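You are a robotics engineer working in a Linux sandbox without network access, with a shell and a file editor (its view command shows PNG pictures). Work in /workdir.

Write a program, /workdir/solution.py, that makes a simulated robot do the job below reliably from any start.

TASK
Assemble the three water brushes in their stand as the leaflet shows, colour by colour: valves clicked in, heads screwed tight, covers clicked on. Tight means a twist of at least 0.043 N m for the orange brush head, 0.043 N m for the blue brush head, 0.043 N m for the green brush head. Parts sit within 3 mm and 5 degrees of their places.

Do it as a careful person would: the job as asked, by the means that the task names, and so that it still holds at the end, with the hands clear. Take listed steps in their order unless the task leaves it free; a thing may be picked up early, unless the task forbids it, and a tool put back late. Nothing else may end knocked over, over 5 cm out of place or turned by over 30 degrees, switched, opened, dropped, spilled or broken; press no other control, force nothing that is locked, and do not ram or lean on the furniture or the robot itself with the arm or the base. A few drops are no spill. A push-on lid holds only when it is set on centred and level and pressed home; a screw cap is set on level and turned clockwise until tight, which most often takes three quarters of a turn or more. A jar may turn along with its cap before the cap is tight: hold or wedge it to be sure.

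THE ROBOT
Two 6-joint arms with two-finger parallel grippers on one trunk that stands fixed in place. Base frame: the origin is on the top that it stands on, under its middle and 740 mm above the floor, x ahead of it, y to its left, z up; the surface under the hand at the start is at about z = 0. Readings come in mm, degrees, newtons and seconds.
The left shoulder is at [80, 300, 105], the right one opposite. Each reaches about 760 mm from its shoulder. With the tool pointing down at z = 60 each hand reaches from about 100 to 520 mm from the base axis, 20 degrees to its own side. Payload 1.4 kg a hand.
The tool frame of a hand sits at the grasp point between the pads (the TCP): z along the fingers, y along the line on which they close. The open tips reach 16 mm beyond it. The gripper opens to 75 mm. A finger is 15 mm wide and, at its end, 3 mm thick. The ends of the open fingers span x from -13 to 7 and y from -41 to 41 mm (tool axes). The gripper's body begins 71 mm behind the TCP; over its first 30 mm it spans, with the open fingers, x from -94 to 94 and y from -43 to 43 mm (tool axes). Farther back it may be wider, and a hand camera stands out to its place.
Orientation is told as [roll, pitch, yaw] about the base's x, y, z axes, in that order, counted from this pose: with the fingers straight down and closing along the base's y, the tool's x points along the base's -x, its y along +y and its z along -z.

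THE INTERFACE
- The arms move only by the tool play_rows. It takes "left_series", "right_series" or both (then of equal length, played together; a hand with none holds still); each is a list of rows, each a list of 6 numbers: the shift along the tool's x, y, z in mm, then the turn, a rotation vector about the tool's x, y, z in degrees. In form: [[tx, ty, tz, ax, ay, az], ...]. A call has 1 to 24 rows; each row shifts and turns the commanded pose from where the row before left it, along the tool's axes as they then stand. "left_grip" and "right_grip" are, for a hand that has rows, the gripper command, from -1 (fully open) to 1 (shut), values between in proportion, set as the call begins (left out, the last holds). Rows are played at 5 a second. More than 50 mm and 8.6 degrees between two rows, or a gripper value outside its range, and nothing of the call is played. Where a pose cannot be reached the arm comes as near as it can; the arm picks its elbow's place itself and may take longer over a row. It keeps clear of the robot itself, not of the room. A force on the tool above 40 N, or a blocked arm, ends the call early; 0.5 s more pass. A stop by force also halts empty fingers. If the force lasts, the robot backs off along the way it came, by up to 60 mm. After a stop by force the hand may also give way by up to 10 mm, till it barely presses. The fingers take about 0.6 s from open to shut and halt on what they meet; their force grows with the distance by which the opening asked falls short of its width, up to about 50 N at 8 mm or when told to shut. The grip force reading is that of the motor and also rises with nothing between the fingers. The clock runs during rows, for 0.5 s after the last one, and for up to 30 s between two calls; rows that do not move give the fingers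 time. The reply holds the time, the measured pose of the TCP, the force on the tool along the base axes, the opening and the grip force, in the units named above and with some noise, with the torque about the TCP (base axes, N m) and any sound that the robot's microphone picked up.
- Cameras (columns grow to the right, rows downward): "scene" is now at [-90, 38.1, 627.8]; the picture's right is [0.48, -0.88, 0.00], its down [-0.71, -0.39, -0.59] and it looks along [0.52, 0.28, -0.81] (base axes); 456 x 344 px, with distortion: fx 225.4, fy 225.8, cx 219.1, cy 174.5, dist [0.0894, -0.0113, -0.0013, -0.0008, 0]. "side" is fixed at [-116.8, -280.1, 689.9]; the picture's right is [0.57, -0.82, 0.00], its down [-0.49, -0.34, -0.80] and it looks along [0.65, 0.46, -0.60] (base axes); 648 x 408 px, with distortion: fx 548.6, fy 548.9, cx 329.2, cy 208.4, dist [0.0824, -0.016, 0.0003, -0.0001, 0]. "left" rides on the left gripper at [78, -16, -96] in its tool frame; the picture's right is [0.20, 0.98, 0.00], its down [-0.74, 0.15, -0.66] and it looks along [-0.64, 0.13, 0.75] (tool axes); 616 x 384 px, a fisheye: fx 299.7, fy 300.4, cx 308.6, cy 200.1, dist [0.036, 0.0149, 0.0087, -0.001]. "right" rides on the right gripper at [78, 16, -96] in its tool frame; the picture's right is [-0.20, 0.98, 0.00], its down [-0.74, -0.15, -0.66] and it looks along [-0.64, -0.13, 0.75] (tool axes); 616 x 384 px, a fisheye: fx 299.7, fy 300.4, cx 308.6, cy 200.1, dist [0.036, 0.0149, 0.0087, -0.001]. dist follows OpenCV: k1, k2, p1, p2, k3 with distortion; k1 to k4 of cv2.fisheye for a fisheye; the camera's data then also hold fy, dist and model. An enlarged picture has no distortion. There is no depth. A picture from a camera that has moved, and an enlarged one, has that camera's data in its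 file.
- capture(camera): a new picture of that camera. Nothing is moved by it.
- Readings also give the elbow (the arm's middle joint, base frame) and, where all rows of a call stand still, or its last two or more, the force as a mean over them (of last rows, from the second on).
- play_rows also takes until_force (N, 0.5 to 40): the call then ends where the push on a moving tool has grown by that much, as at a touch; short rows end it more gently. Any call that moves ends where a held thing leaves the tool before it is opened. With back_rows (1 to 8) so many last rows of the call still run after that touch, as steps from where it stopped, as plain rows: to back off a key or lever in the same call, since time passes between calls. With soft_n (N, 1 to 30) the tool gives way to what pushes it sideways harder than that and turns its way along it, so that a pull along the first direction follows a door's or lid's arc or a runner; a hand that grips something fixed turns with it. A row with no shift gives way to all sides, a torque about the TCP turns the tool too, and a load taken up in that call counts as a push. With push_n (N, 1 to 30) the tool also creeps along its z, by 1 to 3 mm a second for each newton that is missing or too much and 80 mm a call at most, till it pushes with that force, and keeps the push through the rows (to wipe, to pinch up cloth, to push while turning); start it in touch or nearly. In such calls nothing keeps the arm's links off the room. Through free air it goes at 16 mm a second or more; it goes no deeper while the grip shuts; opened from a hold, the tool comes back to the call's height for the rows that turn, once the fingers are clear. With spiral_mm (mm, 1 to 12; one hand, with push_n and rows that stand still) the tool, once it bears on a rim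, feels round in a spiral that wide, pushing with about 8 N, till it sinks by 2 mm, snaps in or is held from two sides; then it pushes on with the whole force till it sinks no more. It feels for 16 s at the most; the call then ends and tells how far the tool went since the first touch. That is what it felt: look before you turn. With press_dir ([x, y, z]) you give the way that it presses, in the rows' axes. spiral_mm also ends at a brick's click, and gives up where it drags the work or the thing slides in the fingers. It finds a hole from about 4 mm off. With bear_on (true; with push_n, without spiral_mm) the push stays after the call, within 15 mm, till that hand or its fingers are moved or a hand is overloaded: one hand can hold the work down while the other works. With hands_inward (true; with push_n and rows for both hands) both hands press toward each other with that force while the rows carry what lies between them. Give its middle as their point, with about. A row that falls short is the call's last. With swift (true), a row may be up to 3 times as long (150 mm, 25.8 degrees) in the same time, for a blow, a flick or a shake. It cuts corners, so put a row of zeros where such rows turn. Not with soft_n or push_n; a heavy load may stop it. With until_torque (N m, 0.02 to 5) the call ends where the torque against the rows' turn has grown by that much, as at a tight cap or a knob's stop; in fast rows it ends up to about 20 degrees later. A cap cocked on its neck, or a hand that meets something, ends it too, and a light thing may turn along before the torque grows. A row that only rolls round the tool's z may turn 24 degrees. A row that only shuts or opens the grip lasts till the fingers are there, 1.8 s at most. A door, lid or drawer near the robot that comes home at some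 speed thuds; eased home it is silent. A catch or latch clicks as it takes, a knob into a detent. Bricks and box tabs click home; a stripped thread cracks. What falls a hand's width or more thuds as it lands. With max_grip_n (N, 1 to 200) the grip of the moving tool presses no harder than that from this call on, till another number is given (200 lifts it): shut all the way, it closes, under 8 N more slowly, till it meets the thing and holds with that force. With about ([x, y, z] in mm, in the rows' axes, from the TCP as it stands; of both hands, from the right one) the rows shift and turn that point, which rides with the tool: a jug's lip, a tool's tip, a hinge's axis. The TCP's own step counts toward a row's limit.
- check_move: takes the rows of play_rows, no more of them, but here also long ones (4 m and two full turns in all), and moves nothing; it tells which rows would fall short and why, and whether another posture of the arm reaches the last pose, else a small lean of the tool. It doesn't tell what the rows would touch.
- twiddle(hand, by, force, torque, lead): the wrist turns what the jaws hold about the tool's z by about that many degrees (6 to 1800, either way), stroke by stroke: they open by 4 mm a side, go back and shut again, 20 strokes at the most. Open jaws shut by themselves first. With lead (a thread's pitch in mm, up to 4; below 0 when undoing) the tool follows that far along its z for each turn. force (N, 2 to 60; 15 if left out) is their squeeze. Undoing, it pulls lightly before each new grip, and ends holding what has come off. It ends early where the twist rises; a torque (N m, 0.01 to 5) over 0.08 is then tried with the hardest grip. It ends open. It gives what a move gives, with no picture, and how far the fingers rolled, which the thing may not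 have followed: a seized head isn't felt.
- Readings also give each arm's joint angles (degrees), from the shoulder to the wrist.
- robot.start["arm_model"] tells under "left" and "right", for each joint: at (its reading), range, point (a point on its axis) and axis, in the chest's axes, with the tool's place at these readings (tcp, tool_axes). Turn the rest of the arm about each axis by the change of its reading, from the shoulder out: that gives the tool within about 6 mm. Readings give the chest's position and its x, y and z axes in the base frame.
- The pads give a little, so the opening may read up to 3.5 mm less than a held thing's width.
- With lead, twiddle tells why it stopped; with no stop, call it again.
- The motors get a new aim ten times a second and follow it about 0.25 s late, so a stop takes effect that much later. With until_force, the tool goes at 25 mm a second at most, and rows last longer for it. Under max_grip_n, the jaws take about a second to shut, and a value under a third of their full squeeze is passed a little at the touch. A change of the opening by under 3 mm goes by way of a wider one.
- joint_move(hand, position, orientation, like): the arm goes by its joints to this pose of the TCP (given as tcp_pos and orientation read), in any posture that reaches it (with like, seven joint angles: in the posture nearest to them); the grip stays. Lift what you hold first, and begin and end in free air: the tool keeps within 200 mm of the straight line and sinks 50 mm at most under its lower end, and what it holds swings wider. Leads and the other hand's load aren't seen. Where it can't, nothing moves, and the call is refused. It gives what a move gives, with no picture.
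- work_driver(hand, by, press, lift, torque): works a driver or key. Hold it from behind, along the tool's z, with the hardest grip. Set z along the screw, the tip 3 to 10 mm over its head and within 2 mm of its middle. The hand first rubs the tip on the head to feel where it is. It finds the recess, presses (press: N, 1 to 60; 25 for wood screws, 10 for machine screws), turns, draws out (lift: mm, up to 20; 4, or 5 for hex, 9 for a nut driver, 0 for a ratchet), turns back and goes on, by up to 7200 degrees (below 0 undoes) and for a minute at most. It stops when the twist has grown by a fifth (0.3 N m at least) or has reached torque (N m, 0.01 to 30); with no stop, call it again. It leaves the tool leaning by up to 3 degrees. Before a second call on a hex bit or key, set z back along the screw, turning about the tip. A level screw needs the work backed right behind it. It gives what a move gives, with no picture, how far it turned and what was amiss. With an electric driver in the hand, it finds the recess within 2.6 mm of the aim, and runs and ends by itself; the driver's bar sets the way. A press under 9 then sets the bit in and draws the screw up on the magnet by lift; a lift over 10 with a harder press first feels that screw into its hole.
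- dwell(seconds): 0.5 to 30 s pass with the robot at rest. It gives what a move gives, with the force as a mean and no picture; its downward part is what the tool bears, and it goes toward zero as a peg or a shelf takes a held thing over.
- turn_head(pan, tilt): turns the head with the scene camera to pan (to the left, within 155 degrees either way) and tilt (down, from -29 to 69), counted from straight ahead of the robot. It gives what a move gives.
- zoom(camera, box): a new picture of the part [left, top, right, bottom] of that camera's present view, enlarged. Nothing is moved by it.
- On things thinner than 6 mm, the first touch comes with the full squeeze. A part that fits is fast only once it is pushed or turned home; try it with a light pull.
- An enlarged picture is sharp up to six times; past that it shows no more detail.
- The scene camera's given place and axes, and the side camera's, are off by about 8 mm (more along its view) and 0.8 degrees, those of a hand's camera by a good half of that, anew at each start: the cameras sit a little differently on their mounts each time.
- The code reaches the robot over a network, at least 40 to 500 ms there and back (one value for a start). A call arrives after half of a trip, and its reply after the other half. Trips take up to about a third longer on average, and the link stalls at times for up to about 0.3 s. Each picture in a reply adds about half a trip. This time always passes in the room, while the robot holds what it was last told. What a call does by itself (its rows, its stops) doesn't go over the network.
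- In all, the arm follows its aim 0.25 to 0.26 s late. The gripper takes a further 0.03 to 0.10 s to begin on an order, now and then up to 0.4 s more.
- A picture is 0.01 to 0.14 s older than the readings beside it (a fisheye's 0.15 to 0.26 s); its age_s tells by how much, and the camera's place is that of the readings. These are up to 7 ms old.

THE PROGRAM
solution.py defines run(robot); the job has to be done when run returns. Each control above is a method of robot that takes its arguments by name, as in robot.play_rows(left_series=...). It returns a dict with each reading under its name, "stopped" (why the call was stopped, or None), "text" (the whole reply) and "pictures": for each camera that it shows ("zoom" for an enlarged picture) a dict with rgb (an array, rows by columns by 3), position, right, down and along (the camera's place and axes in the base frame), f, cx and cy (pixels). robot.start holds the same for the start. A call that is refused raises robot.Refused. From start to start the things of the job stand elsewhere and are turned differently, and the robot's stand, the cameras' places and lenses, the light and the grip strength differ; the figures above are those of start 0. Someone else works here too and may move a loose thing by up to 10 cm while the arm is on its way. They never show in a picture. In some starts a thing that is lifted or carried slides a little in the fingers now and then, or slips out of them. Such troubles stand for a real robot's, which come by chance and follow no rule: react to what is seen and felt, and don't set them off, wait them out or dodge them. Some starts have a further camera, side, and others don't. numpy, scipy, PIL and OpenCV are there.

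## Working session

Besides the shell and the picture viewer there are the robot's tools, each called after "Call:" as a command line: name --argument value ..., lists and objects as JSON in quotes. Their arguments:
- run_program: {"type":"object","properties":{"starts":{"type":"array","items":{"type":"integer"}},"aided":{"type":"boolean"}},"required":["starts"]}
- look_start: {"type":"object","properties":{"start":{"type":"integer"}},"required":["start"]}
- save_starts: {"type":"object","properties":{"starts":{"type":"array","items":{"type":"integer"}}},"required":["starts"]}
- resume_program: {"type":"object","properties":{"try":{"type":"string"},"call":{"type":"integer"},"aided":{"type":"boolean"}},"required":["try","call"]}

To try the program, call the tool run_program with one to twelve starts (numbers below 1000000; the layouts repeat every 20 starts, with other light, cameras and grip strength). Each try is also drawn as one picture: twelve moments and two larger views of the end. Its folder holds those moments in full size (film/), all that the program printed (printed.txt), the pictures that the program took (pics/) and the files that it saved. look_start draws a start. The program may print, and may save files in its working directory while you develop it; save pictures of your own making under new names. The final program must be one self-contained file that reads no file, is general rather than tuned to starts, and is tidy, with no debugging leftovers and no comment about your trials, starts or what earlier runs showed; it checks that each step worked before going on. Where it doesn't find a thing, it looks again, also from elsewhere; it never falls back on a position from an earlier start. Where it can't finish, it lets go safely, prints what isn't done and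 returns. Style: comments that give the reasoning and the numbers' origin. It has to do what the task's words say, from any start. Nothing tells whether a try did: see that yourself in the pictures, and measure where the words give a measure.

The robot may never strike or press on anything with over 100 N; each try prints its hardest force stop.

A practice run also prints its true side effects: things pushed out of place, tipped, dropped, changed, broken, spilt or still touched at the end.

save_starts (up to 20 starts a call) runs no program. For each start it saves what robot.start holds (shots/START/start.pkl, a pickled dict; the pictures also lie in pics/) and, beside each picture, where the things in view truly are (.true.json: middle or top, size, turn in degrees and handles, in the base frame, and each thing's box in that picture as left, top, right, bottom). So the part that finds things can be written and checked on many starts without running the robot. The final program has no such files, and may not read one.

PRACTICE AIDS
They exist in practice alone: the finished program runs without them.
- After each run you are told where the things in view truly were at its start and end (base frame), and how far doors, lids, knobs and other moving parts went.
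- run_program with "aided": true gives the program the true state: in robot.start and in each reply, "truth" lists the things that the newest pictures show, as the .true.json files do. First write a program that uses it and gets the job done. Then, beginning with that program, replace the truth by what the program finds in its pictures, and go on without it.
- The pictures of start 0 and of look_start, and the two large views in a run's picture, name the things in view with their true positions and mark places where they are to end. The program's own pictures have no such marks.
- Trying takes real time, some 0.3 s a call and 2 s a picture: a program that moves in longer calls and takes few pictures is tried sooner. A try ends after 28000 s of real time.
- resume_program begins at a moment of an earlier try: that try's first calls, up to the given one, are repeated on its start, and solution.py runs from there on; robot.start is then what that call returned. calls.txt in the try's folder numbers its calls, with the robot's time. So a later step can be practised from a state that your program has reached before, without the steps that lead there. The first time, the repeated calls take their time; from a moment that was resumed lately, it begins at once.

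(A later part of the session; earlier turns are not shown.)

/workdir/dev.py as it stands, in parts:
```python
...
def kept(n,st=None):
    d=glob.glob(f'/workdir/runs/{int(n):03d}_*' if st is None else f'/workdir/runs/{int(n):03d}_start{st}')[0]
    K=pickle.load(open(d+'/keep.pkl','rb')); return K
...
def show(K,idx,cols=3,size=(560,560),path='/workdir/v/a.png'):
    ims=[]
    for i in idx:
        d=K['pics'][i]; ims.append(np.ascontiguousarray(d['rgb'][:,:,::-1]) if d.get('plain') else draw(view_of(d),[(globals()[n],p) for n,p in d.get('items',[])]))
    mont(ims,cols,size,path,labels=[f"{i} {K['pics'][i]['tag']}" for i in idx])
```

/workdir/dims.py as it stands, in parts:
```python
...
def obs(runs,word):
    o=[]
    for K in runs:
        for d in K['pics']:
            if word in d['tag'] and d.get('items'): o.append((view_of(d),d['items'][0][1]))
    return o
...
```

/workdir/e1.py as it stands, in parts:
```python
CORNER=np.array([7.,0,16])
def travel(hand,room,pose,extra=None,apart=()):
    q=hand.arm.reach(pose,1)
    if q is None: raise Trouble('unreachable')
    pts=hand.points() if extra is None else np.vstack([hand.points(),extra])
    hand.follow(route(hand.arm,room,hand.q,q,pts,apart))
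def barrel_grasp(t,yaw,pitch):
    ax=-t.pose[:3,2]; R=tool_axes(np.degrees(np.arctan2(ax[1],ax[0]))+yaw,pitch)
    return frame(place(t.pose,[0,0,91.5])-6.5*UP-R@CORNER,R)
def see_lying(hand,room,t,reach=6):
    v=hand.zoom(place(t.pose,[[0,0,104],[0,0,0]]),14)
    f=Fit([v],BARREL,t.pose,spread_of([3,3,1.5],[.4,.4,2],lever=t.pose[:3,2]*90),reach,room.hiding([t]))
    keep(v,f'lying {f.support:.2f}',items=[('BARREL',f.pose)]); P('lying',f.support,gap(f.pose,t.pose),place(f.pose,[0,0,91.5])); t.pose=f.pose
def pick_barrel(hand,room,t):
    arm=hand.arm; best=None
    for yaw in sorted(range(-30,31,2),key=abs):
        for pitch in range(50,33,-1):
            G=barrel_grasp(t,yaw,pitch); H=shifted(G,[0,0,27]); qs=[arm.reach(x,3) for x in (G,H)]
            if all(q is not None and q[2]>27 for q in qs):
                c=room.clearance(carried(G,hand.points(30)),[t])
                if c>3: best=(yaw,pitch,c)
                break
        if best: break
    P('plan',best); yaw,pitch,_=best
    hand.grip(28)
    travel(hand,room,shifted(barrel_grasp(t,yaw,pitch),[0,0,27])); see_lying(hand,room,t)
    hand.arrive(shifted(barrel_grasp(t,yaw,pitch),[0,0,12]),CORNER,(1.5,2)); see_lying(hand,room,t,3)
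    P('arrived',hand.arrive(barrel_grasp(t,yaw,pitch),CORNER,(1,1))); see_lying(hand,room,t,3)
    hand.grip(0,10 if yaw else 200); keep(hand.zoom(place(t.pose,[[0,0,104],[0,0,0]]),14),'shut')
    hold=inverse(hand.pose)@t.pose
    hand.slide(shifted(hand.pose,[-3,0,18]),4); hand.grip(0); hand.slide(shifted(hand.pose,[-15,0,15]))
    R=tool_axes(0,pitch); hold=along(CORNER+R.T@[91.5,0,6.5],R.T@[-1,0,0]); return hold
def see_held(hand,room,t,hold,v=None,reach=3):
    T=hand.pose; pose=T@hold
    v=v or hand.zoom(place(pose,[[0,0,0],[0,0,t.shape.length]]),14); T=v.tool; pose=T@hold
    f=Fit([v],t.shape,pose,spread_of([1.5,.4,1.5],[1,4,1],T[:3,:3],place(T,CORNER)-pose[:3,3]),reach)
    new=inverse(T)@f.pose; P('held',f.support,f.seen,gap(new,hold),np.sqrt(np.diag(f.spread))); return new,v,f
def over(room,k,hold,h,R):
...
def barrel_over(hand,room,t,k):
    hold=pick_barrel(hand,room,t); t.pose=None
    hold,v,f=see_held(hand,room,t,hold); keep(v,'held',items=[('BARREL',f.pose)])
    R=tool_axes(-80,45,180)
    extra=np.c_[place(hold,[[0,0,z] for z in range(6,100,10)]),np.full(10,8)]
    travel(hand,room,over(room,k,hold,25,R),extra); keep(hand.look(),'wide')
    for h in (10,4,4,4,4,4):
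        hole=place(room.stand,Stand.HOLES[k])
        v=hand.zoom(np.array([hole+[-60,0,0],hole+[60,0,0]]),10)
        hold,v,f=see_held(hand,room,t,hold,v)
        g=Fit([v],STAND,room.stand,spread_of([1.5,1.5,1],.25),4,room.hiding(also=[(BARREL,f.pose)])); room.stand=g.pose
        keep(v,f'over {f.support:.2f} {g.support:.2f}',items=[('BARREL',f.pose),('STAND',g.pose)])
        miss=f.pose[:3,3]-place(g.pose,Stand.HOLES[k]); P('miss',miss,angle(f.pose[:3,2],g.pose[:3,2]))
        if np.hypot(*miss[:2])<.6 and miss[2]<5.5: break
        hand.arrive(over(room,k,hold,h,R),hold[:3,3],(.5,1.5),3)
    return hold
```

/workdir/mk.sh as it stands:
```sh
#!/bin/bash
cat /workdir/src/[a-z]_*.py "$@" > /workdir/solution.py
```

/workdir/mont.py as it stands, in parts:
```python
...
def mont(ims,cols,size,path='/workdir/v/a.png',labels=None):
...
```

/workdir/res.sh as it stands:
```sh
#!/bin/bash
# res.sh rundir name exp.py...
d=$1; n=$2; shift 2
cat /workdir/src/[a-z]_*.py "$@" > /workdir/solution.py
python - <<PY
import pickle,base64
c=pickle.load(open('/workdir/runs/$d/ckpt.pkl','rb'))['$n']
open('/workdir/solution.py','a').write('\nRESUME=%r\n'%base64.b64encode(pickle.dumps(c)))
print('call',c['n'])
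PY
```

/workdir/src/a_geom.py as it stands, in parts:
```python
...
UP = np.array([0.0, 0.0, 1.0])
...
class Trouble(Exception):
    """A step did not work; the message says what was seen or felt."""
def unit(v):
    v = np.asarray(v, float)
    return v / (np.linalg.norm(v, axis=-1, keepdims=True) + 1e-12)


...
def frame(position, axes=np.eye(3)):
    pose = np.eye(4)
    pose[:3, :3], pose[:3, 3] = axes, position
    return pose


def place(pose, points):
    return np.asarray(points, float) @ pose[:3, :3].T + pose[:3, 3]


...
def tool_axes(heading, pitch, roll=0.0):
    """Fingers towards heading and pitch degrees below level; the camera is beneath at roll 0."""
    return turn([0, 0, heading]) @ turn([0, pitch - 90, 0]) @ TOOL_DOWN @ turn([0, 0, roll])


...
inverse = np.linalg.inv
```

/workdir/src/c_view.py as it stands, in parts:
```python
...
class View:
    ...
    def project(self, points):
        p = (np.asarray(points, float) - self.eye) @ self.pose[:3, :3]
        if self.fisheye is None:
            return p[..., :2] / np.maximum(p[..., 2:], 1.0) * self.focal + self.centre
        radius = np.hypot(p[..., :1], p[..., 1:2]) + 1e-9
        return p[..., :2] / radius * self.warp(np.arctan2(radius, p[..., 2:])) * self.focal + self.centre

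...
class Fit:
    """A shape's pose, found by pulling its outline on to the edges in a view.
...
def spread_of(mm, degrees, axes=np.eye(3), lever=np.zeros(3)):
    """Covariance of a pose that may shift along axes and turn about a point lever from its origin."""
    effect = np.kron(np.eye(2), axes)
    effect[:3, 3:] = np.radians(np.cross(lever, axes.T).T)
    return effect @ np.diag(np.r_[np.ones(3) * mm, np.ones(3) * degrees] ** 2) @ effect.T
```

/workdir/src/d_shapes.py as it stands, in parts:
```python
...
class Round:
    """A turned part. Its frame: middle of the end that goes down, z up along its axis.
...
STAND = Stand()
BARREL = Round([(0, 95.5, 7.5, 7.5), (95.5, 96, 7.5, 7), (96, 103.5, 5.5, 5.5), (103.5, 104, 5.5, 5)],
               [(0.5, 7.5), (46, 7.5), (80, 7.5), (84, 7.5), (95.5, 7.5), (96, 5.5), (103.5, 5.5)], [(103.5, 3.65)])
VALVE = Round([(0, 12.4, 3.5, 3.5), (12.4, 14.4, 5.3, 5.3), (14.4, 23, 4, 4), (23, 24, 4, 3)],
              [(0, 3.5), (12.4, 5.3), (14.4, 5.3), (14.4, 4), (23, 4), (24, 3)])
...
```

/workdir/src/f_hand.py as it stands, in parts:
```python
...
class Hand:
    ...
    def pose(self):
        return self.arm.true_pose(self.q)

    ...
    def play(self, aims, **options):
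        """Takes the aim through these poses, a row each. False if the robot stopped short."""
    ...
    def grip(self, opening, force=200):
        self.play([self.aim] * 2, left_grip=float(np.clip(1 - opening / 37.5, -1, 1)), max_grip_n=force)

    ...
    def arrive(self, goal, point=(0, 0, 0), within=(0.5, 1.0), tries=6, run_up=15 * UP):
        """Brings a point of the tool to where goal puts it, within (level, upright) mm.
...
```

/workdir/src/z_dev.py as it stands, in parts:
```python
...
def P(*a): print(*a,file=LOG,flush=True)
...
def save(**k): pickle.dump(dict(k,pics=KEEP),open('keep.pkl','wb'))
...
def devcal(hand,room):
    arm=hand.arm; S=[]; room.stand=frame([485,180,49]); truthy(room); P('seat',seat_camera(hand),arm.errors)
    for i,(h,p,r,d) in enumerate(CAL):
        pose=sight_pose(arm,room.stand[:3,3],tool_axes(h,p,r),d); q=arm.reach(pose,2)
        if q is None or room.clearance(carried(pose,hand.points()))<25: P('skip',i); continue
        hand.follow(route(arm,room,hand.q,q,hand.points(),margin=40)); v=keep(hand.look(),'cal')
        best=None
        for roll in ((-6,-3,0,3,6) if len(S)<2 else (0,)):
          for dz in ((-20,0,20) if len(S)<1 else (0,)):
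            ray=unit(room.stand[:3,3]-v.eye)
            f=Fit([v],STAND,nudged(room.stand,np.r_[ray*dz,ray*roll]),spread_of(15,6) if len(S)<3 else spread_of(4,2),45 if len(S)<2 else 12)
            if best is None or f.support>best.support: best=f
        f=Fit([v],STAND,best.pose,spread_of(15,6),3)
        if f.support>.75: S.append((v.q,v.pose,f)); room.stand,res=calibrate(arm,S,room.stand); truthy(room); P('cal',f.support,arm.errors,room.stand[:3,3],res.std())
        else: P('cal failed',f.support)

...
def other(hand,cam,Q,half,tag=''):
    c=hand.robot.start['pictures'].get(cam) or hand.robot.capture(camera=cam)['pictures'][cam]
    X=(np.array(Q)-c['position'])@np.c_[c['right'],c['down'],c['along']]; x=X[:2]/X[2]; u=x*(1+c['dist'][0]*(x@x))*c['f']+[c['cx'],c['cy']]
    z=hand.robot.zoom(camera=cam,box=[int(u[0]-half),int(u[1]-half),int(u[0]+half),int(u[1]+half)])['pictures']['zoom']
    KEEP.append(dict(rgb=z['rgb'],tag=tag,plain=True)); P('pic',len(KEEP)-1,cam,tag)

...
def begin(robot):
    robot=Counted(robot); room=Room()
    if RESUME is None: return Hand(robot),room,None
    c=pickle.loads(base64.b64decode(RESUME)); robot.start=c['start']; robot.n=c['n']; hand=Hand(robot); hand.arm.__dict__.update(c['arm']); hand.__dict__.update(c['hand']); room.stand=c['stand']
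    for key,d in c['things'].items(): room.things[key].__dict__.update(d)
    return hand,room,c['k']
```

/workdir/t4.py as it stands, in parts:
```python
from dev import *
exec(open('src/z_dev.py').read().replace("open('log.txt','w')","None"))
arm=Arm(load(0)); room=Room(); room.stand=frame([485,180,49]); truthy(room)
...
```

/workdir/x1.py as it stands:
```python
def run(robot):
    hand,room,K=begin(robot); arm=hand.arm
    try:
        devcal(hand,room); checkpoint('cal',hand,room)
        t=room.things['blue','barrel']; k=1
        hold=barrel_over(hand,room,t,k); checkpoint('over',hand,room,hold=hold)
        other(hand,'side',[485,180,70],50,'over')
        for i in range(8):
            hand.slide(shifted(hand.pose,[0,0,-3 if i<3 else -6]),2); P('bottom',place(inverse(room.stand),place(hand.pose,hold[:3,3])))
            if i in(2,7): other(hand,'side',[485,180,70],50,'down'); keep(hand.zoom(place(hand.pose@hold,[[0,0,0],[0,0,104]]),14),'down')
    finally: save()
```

View /workdir/v/a.png

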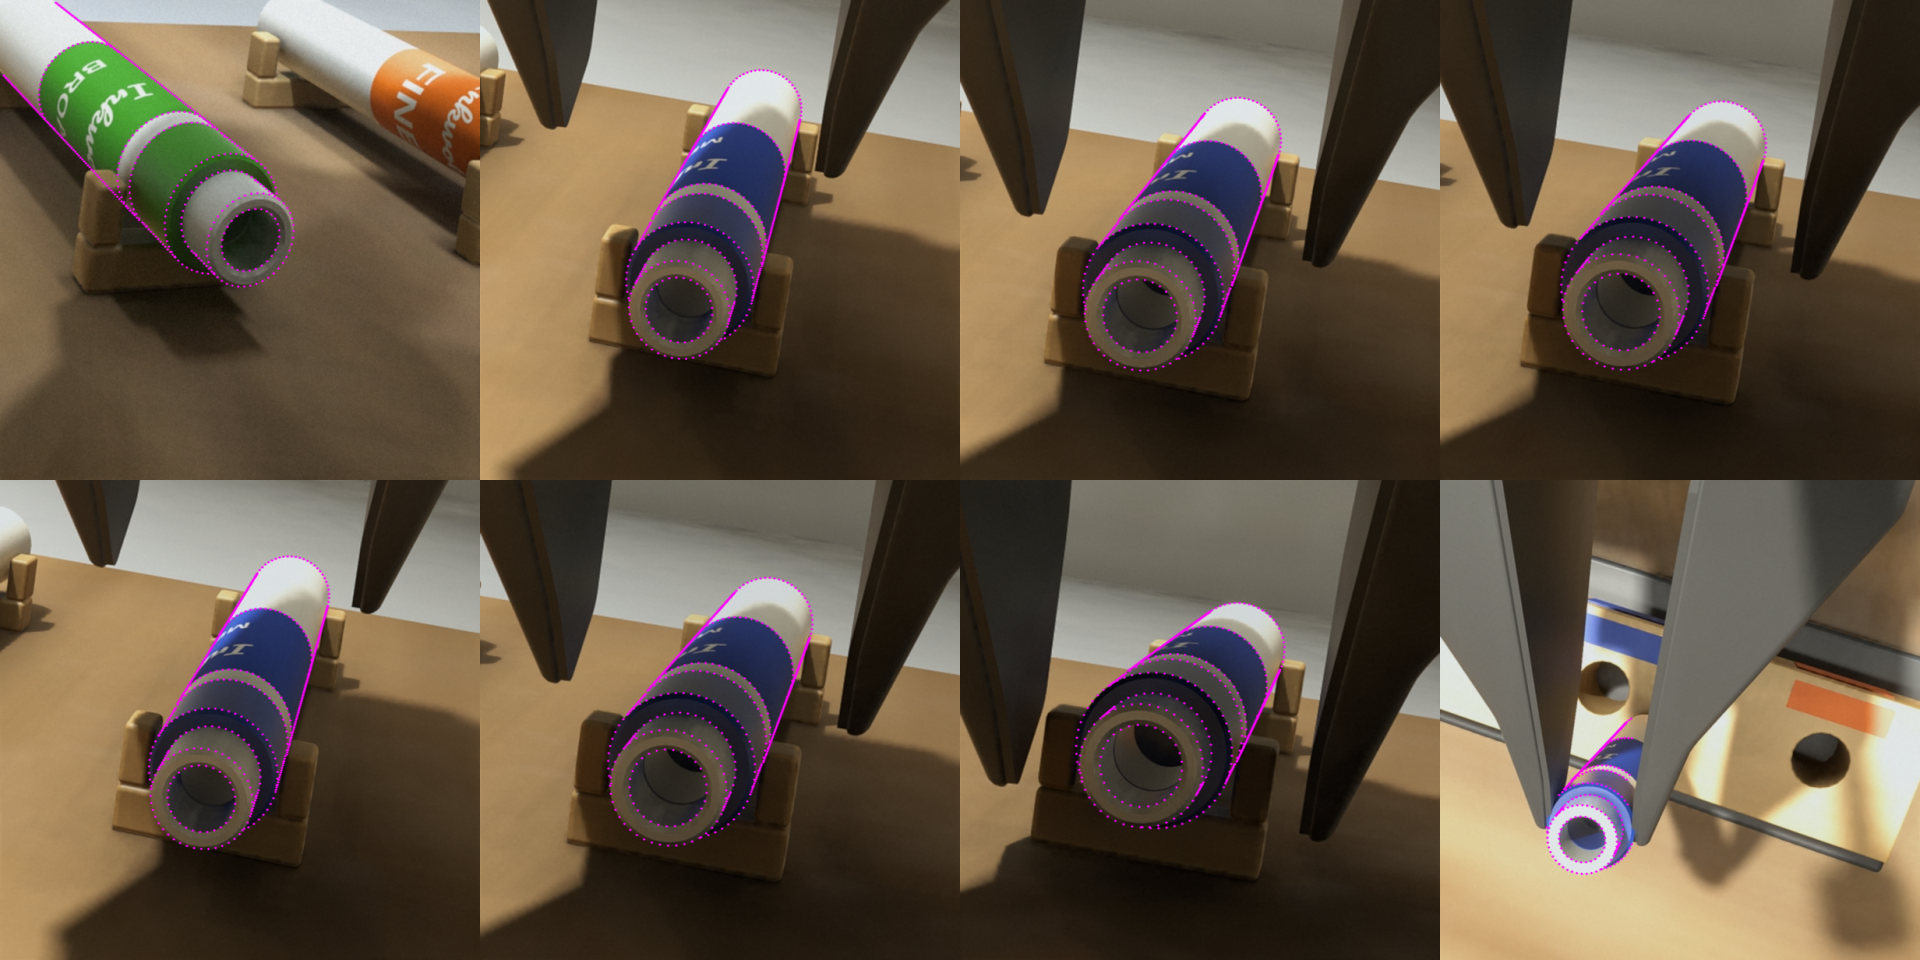

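```bash
cd /workdir && python - <<'EOF'
s=open('src/d_shapes.py').read()
a=s.index('BARREL = Round'); b=s.index('VALVE = Round')
s=s[:a]+'''BARREL = Round([(0, 84, 7.57, 7.57), (84, 95.6, 7.5, 7.5), (95.6, 96, 7.5, 7.1), (96, 103.5, 5.6, 5.6), (103.5, 104, 5.6, 5.1)],
               [(0.6, 7.57), (45.4, 7.57), (79.7, 7.57), (84, 7.57), (95.6, 7.5), (96, 5.6), (103.5, 5.6)], [(103.5, 3.72)])
'''+s[b:]
open('src/d_shapes.py','w').write(s)
s=open('src/z_dev.py').read()
a=s.index('        best=None'); b=s.index('        if f.support>.75')
s=s[:a]+'''        f=Fit(v,STAND,room.stand,spread_of(15,4) if len(S)<3 else spread_of(4,2))
        f=Fit(v,STAND,f.pose,spread_of(15,6)*.02); f=Fit.__new__(Fit) if 0 else f
'''+s[b:]
s=s.replace("f=Fit(v,STAND,f.pose,spread_of(15,6)*.02); f=Fit.__new__(Fit) if 0 else f","pass").replace("spread_of(15,4) if len(S)<3 else spread_of(4,2)","spread_of(15,4)")
open('src/z_dev.py','w').write(s)
s=open('e1.py').read()
s=s.replace("[0,0,91.5])-6.5*UP","[0,0,95.5])-8*UP").replace("R.T@[91.5,0,6.5]","R.T@[95.5,0,8]")
s=s.replace("Fit([v],","Fit(v,").replace("*90),reach,room","*90),room").replace("-pose[:3,3]),reach)","-pose[:3,3]))").replace(",f.seen,",",").replace(".25),4,room",".25),room")
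s=s.replace("    hold=inverse(hand.pose)@t.pose\n","    if hand.opening>17: raise Trouble('posts')\n")
open('e1.py','w').write(s)
EOF
./mk.sh e1.py x1.py
```

```text
(no output)
```

Call:
run_program --starts '[0]'

```text
start 0: the program crashed; ended at 97 s after 37 calls; force stops 0; side effects: brushes board is still touched; picture: runs/018_start0/film.png
truly, at the start (base frame, mm): orange brush barrel middle [721.0, 189.0, 22.0], turned 90.0 degrees; blue brush barrel middle [721.0, 129.0, 22.0], turned 90.0 degrees; green brush barrel middle [721.0, 249.0, 22.0], turned 90.0 degrees; orange brush valve middle [335.0, 130.0, 22.0], turned 180.0 degrees; orange brush head middle [270.0, 250.0, 39.0], turned 180.0 degrees; orange bristle cover middle [205.0, 190.0, 33.0], turned 180.0 degrees; blue brush valve middle [335.0, 250.0, 22.0], turned 180.0 degrees; blue brush head middle [270.0, 190.0, 40.0], turned 180.0 degrees; blue bristle cover middle [205.0, 130.0, 33.0], turned 180.0 degrees; green brush valve middle [335.0, 190.0, 22.0], turned 180.0 degrees; green brush head middle [270.0, 130.0, 42.0], turned 180.0 degrees; green bristle cover middle [205.0, 250.0, 33.0], turned 180.0 degrees; water brush stand middle [485.0, 180.0, 29.0], turned 180.0 degrees; brush project board middle [485.0, 160.0, 12.0], turned 180.0 degrees; water brush leaflet middle [538.0, -149.0, 133.0], turned 178.0 degrees
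truly, at the end (base frame, mm): orange brush barrel middle [721.0, 189.0, 22.0], turned 90.0 degrees; blue brush barrel middle [721.0, 129.0, 22.0], turned 90.0 degrees; green brush barrel middle [721.0, 249.0, 22.0], turned 90.0 degrees; orange brush valve middle [335.0, 130.0, 22.0], turned 180.0 degrees; orange brush head middle [270.0, 250.0, 39.0], turned 180.0 degrees; orange bristle cover middle [205.0, 190.0, 33.0], turned 180.0 degrees; blue brush valve middle [335.0, 250.0, 22.0], turned 180.0 degrees; blue brush head middle [270.0, 190.0, 40.0], turned 180.0 degrees; blue bristle cover middle [205.0, 130.0, 33.0], turned 180.0 degrees; green brush valve middle [335.0, 190.0, 22.0], turned 180.0 degrees; green brush head middle [270.0, 130.0, 42.0], turned 180.0 degrees; green bristle cover middle [205.0, 250.0, 33.0], turned 180.0 degrees; water brush stand middle [485.0, 180.0, 29.0], turned 180.0 degrees; brush project board middle [485.0, 160.0, 12.0], turned 180.0 degrees; water brush leaflet middle [538.0, -149.0, 133.0], turned 178.0 degrees
Traceback (most recent call last):
  File "solution.py", line 863, in run
    hold=barrel_over(hand,room,t,k); checkpoint('over',hand,room,hold=hold)
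  File "solution.py", line 843, in barrel_over
    hold=pick_barrel(hand,room,t); t.pose=None
  File "solution.py", line 831, in pick_barrel
    if hand.opening>17: raise Trouble('posts')
                        ^^^^^^^^^^^^^^^^^^^^^^
<run_path>.Trouble: posts
```

```bash
cd /workdir && grep -v '^   \.' runs/018_start0/log.txt | cut -c1-200; tail -12 runs/018_start0/log.txt | cut -c1-200; python -c "
from dev import *
K=kept(18); n=len(K['pics']); show(K,range(n-2,n),2,(800,800))"
```

```text
seat True [ 0.    0.    0.    0.    0.    0.    0.    0.22  3.14  1.63 -5.54  0.    0.49  0.06]
pic 0 cal
cal 0.9975960275738522 [ 0.   -0.02 -0.02 -0.51  1.07 -0.61 -0.    0.22  3.14  1.62 -5.54 -0.    0.49  0.06] [484.   182.67  43.76] 0.01947296970383318
pic 1 cal
cal 0.9873111026767035 [-0.   -0.42  0.01  1.04  0.25 -2.52 -0.11  0.22  3.46  1.3  -5.07 -0.11  0.21 -0.04] [476.48 183.45  48.93] 0.501286033682903
pic 2 cal
cal 0.9980588547178325 [-0.   -0.49 -0.01  0.94  0.17 -3.06 -0.02  0.19  3.68  1.22 -4.66 -0.13 -0.04 -0.09] [478.32 182.64  46.85] 0.5729265041576246
pic 3 cal
cal 0.9790020727662676 [-0.   -0.14 -0.26  0.5   0.24 -2.78  0.03  0.17  3.26  0.98 -4.8  -0.2   0.03 -0.07] [481.89 181.36  44.36] 0.7342625545451847
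pic 4 cal
cal 0.9878802640673994 [-0.   -0.1  -0.22  0.47  0.21 -2.68  0.03  0.17  3.39  0.98 -4.81 -0.2  -0.03 -0.09] [481.63 181.16  43.78] 0.7626662237952446
pic 5 cal
cal 0.9876782700390352 [-0.   -0.03 -0.26  0.71  0.22 -2.7   0.01  0.15  3.4   1.04 -4.79 -0.18 -0.04 -0.09] [481.31 181.19  44.79] 0.7329405854134308
pic 6 cal
cal 0.9666678371721049 [ 0.    0.   -0.36  0.79  0.19 -2.85  0.02  0.14  3.28  1.13 -4.79 -0.14 -0.08 -0.1 ] [481.54 181.37  44.94] 0.778560177605476
pic 7 cal
cal 0.9924912392056543 [-0.   -0.   -0.36  0.83  0.18 -2.75  0.01  0.14  3.1   1.05 -4.79 -0.17 -0.04 -0.13] [481.57 181.21  45.37] 0.7481368140697806
CHECKPOINT cal 25
plan (0, 47, np.float64(5.0))
pic 8 lying 0.92
lying 0.9230909929838952 [ 0.69 -0.21  2.19 -0.    0.02  0.18] [678.77 129.78  20.59]
pic 9 lying 0.89
lying 0.8949964541227649 [-0.92  0.24 -0.19  0.   -0.09  0.07] [677.85 129.91  20.24]
arrived True
pic 10 lying 0.93
lying 0.9258479634840426 [-0.07  0.39  0.27  0.   -0.09  0.01] [677.78 130.28  20.36]
pic 11 shut
lying 0.9230909929838952 [ 0.69 -0.21  2.19 -0.    0.02  0.18] [678.77 129.78  20.59]
   . 83.2  [668.77 131.07  37.93] lead [ 0.2 -1.3  3.2] F [1.5, -0.5, 0.5] [-0.01, 0.01, -0.03] g 28.1 0.1 
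   . 87.2  [669.06 129.29  37.77] lead [ 0.1 -0.7  6.2] F [-0.3, 0.6, -0.3] [0.01, 0.0, 0.03] g 28.1 0.0 
   . 91.0  [668.9  129.08  42.82] lead [ 0.2 -0.3  3.1] F [-0.7, 0.1, -0.4] [-0.01, 0.03, -0.01] g 28.1 0.0 
pic 9 lying 0.89
lying 0.8949964541227649 [-0.92  0.24 -0.19  0.   -0.09  0.07] [677.85 129.91  20.24]
   . 95.2  [667.7  129.35  27.72] lead [0.5 0.  4.8] F [1.0, -0.2, 0.5] [0.01, 0.03, -0.02] g 28.1 0.1 
arrived True
pic 10 lying 0.93
lying 0.9258479634840426 [-0.07  0.39  0.27  0.   -0.09  0.01] [677.78 130.28  20.36]
   . 97.1  [667.58 130.55  27.54] lead [ 0.6 -1.2  5. ] F [1.4, -0.9, -0.7] [0.03, 0.01, 0.01] g 23.6 50.1 
pic 11 shut
```

View /workdir/v/a.png

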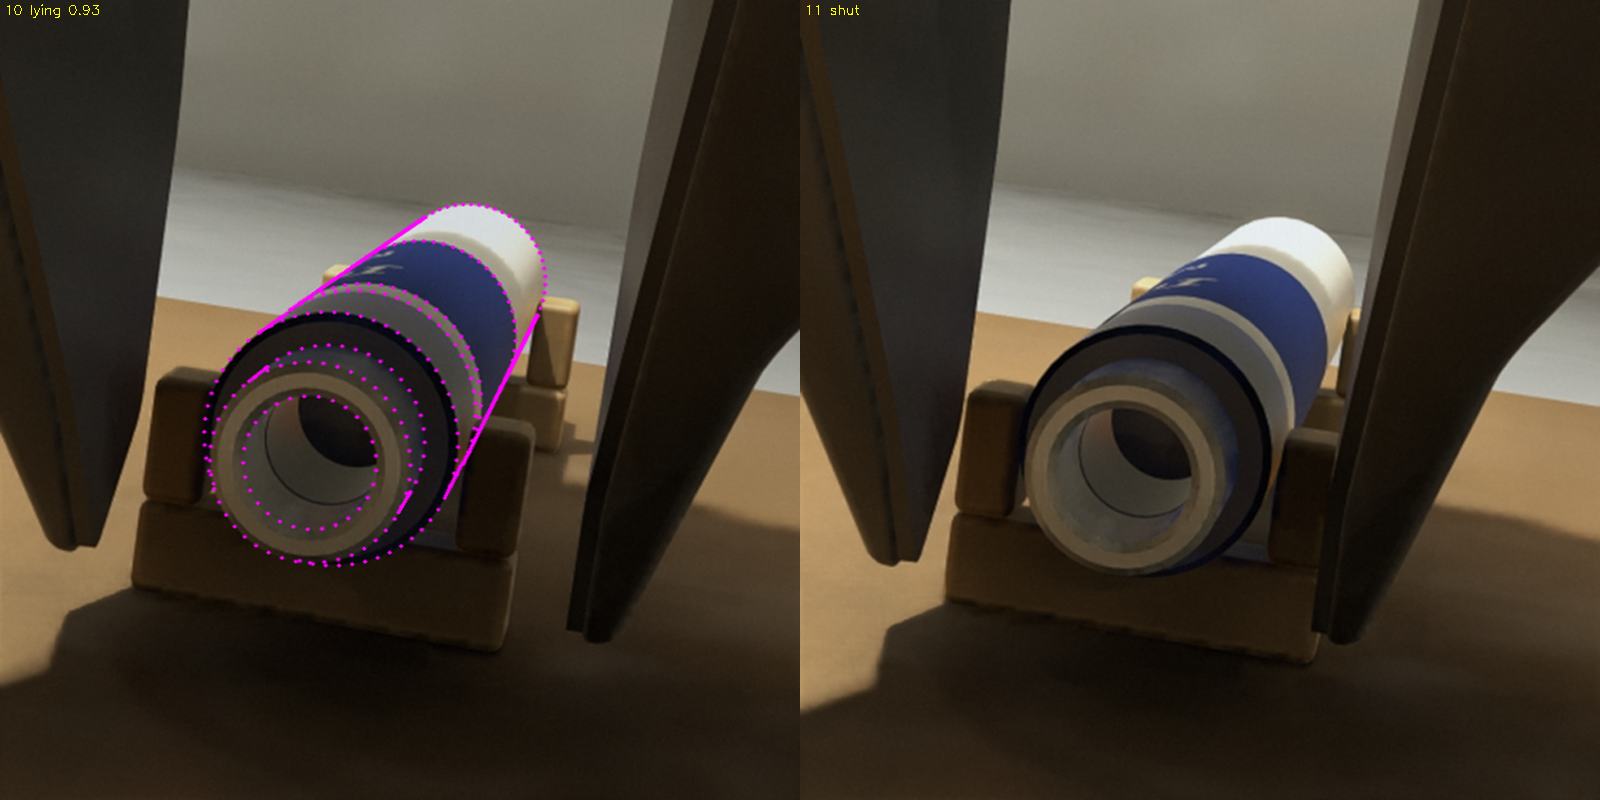

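```bash
cd /workdir && cat > t8.py <<'EOF'
from dims import *
O=obs([kept(13,1),kept(12,9)],'barrel')+obs([kept(18)],'lying')
ims=[]
for v,p in [O[i] for i in (2,4,5,-1)]:
    p=Fit(v,BARREL,p,spread_of(2.5,.6)).pose; ax=p[:3,2]; side=unit(np.cross(UP,ax)); up=np.cross(ax,side)
    W=lambda h,s,z:p[:3,3]+h*ax+s*side+z*up
    S=2; im=cv2.resize(np.clip((v.rgb[:,:,::-1]/255.)**.7*280,0,255).astype(np.uint8),None,fx=S,fy=S,interpolation=cv2.INTER_CUBIC)
    def box(h0,h1,s0,s1,z0,z1):
        C=list(itertools.product((h0,h1),(s0,s1),(z0,z1)))
        for a,b in itertools.combinations(C,2):
            if sum(x!=y for x,y in zip(a,b))==1:
                u=(v.project(np.array([W(*a),W(*b)]))+.5)*S; cv2.line(im,tuple(u[0].astype(int)),tuple(u[1].astype(int)),(0,255,255),1,cv2.LINE_AA)
    h0,h1=81,87
    box(h0,h1,8.3,12.3,-7.5,1.5); box(h0,h1,-12.3,-8.3,-7.5,1.5); box(h0,h1,-12.3,12.3,-13.5,-7.5)
    c=(v.project(W(86,0,-3))*S).astype(int); x,y=np.clip(c-350,0,616*S-700); ims.append(np.ascontiguousarray(im[y:y+700,x:x+700][::-1,::-1]))
mont(ims,2,(700,700))
EOF
python t8.py
```

```text
(no output)
```

View /workdir/v/a.png

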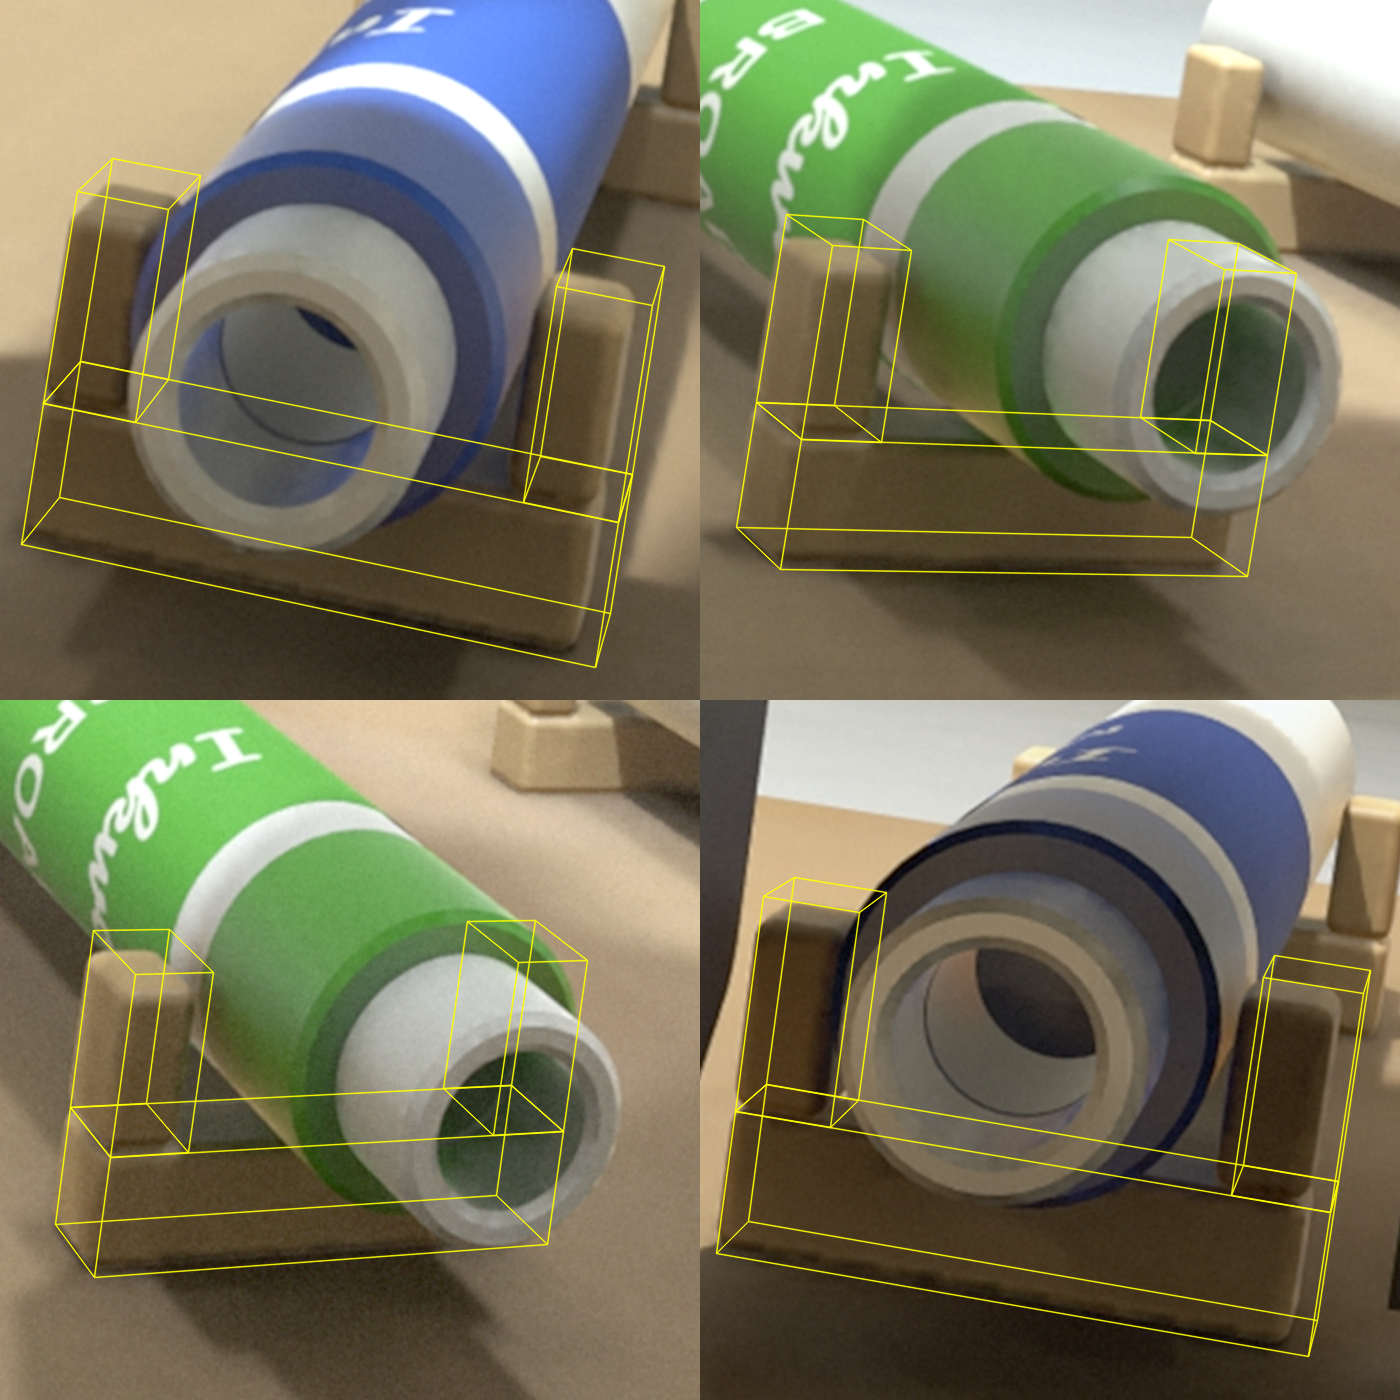

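```bash
cd /workdir && cat > x2.py <<'EOF'
def run(robot):
    hand,room,K=begin(robot); arm=hand.arm
    try:
        t=room.things['blue','barrel']; hand.grip(30); R=tool_axes(0,47)
        G=lambda h,d: frame(place(t.pose,[0,0,h])-d*UP-R@CORNER,R)
        travel(hand,room,G(95,-20)); see_lying(hand,room,t); hand.arrive(G(95,-5),CORNER,(2,3)); see_lying(hand,room,t)
        for h,d in ((97,8),(98.5,8),(100,8),(96,6),(94,6),(92,5),(90,4),(94,4),(86,2)):
            hand.arrive(G(h,d),CORNER,(.8,1),3); see_lying(hand,room,t)
            c=place(hand.pose,CORNER)-t.pose[:3,3]; pitch=np.degrees(np.arcsin(-hand.pose[2,2]))
            hand.play([hand.aim]*8,left_grip=1-17/37.5,max_grip_n=4); P('PROBE',round(c@t.pose[:3,2],1),round(c[2],1),round(pitch,1),hand.opening)
            if h==97: other(hand,'side',[680,129,22],40,'shut')
            hand.grip(30)
    finally: save()
EOF
./res.sh 018_start0 cal e1.py x2.py
```

```text
call 25
```

Call:
resume_program --try "018_start0" --call 25

```text
start 0: the program ran to its end; ended at 198 s after 52 calls; force stops 0; side effects: none; picture: runs/019_start0/film.png
truly, at the start (base frame, mm): orange brush barrel middle [721.0, 189.0, 22.0], turned 90.0 degrees; blue brush barrel middle [721.0, 129.0, 22.0], turned 90.0 degrees; green brush barrel middle [721.0, 249.0, 22.0], turned 90.0 degrees; orange brush valve middle [335.0, 130.0, 22.0], turned 180.0 degrees; orange brush head middle [270.0, 250.0, 39.0], turned 180.0 degrees; orange bristle cover middle [205.0, 190.0, 33.0], turned 180.0 degrees; blue brush valve middle [335.0, 250.0, 22.0], turned 180.0 degrees; blue brush head middle [270.0, 190.0, 40.0], turned 180.0 degrees; blue bristle cover middle [205.0, 130.0, 33.0], turned 180.0 degrees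; green brush valve middle [335.0, 190.0, 22.0], turned 180.0 degrees; green brush head middle [270.0, 130.0, 42.0], turned 180.0 degrees; green bristle cover middle [205.0, 250.0, 33.0], turned 180.0 degrees; water brush stand middle [485.0, 180.0, 29.0], turned 180.0 degrees; brush project board middle [485.0, 160.0, 12.0], turned 180.0 degrees; water brush leaflet middle [538.0, -149.0, 133.0], turned 178.0 degrees
truly, at the end (base frame, mm): orange brush barrel middle [721.0, 189.0, 22.0], turned 90.0 degrees; blue brush barrel middle [721.0, 130.0, 22.0], turned 91.0 degrees; green brush barrel middle [721.0, 249.0, 22.0], turned 90.0 degrees; orange brush valve middle [335.0, 130.0, 22.0], turned 180.0 degrees; orange brush head middle [270.0, 250.0, 39.0], turned 180.0 degrees; orange bristle cover middle [205.0, 190.0, 33.0], turned 180.0 degrees; blue brush valve middle [335.0, 250.0, 22.0], turned 180.0 degrees; blue brush head middle [270.0, 190.0, 40.0], turned 180.0 degrees; blue bristle cover middle [205.0, 130.0, 33.0], turned 180.0 degrees; green brush valve middle [335.0, 190.0, 22.0], turned 180.0 degrees; green brush head middle [270.0, 130.0, 42.0], turned 180.0 degrees; green bristle cover middle [205.0, 250.0, 33.0], turned 180.0 degrees; water brush stand middle [485.0, 180.0, 29.0], turned 180.0 degrees; brush project board middle [485.0, 160.0, 12.0], turned 180.0 degrees; water brush leaflet middle [538.0, -149.0, 133.0], turned 178.0 degrees
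```

```bash
cd /workdir && grep -E 'PROBE|Trace|Error' runs/019_start0/log.txt; cat runs/019_start0/printed.txt | tail -5; python -c "
from dev import *
K=kept(19); print([(i,d['tag']) for i,d in enumerate(K['pics'])]); show(K,[i for i,d in enumerate(K['pics']) if d.get('plain')],1,(900,600))"
```

```text
PROBE 95.6 -4.3 46.6 17.5
PROBE 98.4 -7.3 46.9 16.3
PROBE 100.5 -7.4 47.1 17.5
PROBE 96.1 -7.3 47.0 17.5
PROBE 94.8 -6.9 47.1 23.9
PROBE 92.0 -5.9 47.1 23.9
PROBE 89.9 -4.2 47.1 23.9
PROBE 92.8 -3.9 47.1 16.7
PROBE 87.6 -1.7 47.1 23.9
[(0, 'lying 0.93'), (1, 'lying 0.91'), (2, 'lying 0.94'), (3, 'shut'), (4, 'lying 0.94'), (5, 'lying 0.94'), (6, 'lying 0.94'), (7, 'lying 0.93'), (8, 'lying 0.93'), (9, 'lying 0.93'), (10, 'lying 0.94'), (11, 'lying 0.94')]
```

View /workdir/v/a.png

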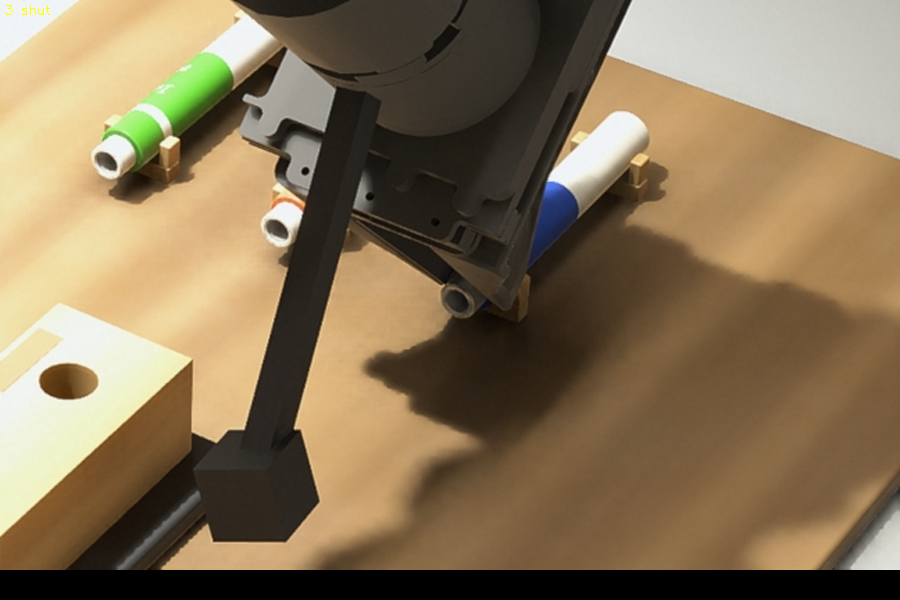

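```bash
cd /workdir && sed -i 's/\[0,0,95.5\])-8\*UP/[0,0,98.5])-7*UP/; s/R.T@\[95.5,0,8\]/R.T@[98.5,0,7]/' e1.py && sed -i "s/        devcal(hand,room); checkpoint('cal',hand,room)/        if K is None: devcal(hand,room); checkpoint('cal',hand,room)/" x1.py && ./res.sh 018_start0 cal e1.py x1.py
```

```text
call 25
```

Call:
resume_program --try "018_start0" --call 25

```text
start 0: the program ran to its end; ended at 172 s after 50 calls; force stops 0; side effects: brushes barrel blue is still touched; picture: runs/020_start0/film.png
truly, at the start (base frame, mm): orange brush barrel middle [721.0, 189.0, 22.0], turned 90.0 degrees; blue brush barrel middle [721.0, 129.0, 22.0], turned 90.0 degrees; green brush barrel middle [721.0, 249.0, 22.0], turned 90.0 degrees; orange brush valve middle [335.0, 130.0, 22.0], turned 180.0 degrees; orange brush head middle [270.0, 250.0, 39.0], turned 180.0 degrees; orange bristle cover middle [205.0, 190.0, 33.0], turned 180.0 degrees; blue brush valve middle [335.0, 250.0, 22.0], turned 180.0 degrees; blue brush head middle [270.0, 190.0, 40.0], turned 180.0 degrees; blue bristle cover middle [205.0, 130.0, 33.0], turned 180.0 degrees; green brush valve middle [335.0, 190.0, 22.0], turned 180.0 degrees; green brush head middle [270.0, 130.0, 42.0], turned 180.0 degrees; green bristle cover middle [205.0, 250.0, 33.0], turned 180.0 degrees; water brush stand middle [485.0, 180.0, 29.0], turned 180.0 degrees; brush project board middle [485.0, 160.0, 12.0], turned 180.0 degrees; water brush leaflet middle [538.0, -149.0, 133.0], turned 178.0 degrees
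truly, at the end (base frame, mm): orange brush barrel middle [721.0, 189.0, 22.0], turned 90.0 degrees; blue brush barrel middle [485.0, 180.0, 69.0], turned -86.0 degrees; green brush barrel middle [721.0, 249.0, 22.0], turned 90.0 degrees; orange brush valve middle [335.0, 130.0, 22.0], turned 180.0 degrees; orange brush head middle [270.0, 250.0, 39.0], turned -180.0 degrees; orange bristle cover middle [205.0, 190.0, 33.0], turned 180.0 degrees; blue brush valve middle [335.0, 250.0, 22.0], turned -180.0 degrees; blue brush head middle [270.0, 190.0, 40.0], turned -180.0 degrees; blue bristle cover middle [205.0, 130.0, 33.0], turned 180.0 degrees; green brush valve middle [335.0, 190.0, 22.0], turned -180.0 degrees; green brush head middle [270.0, 130.0, 42.0], turned 180.0 degrees; green bristle cover middle [205.0, 250.0, 33.0], turned 180.0 degrees; water brush stand middle [485.0, 180.0, 29.0], turned 180.0 degrees; brush project board middle [485.0, 160.0, 12.0], turned 180.0 degrees; water brush leaflet middle [538.0, -149.0, 133.0], turned 178.0 degrees
```

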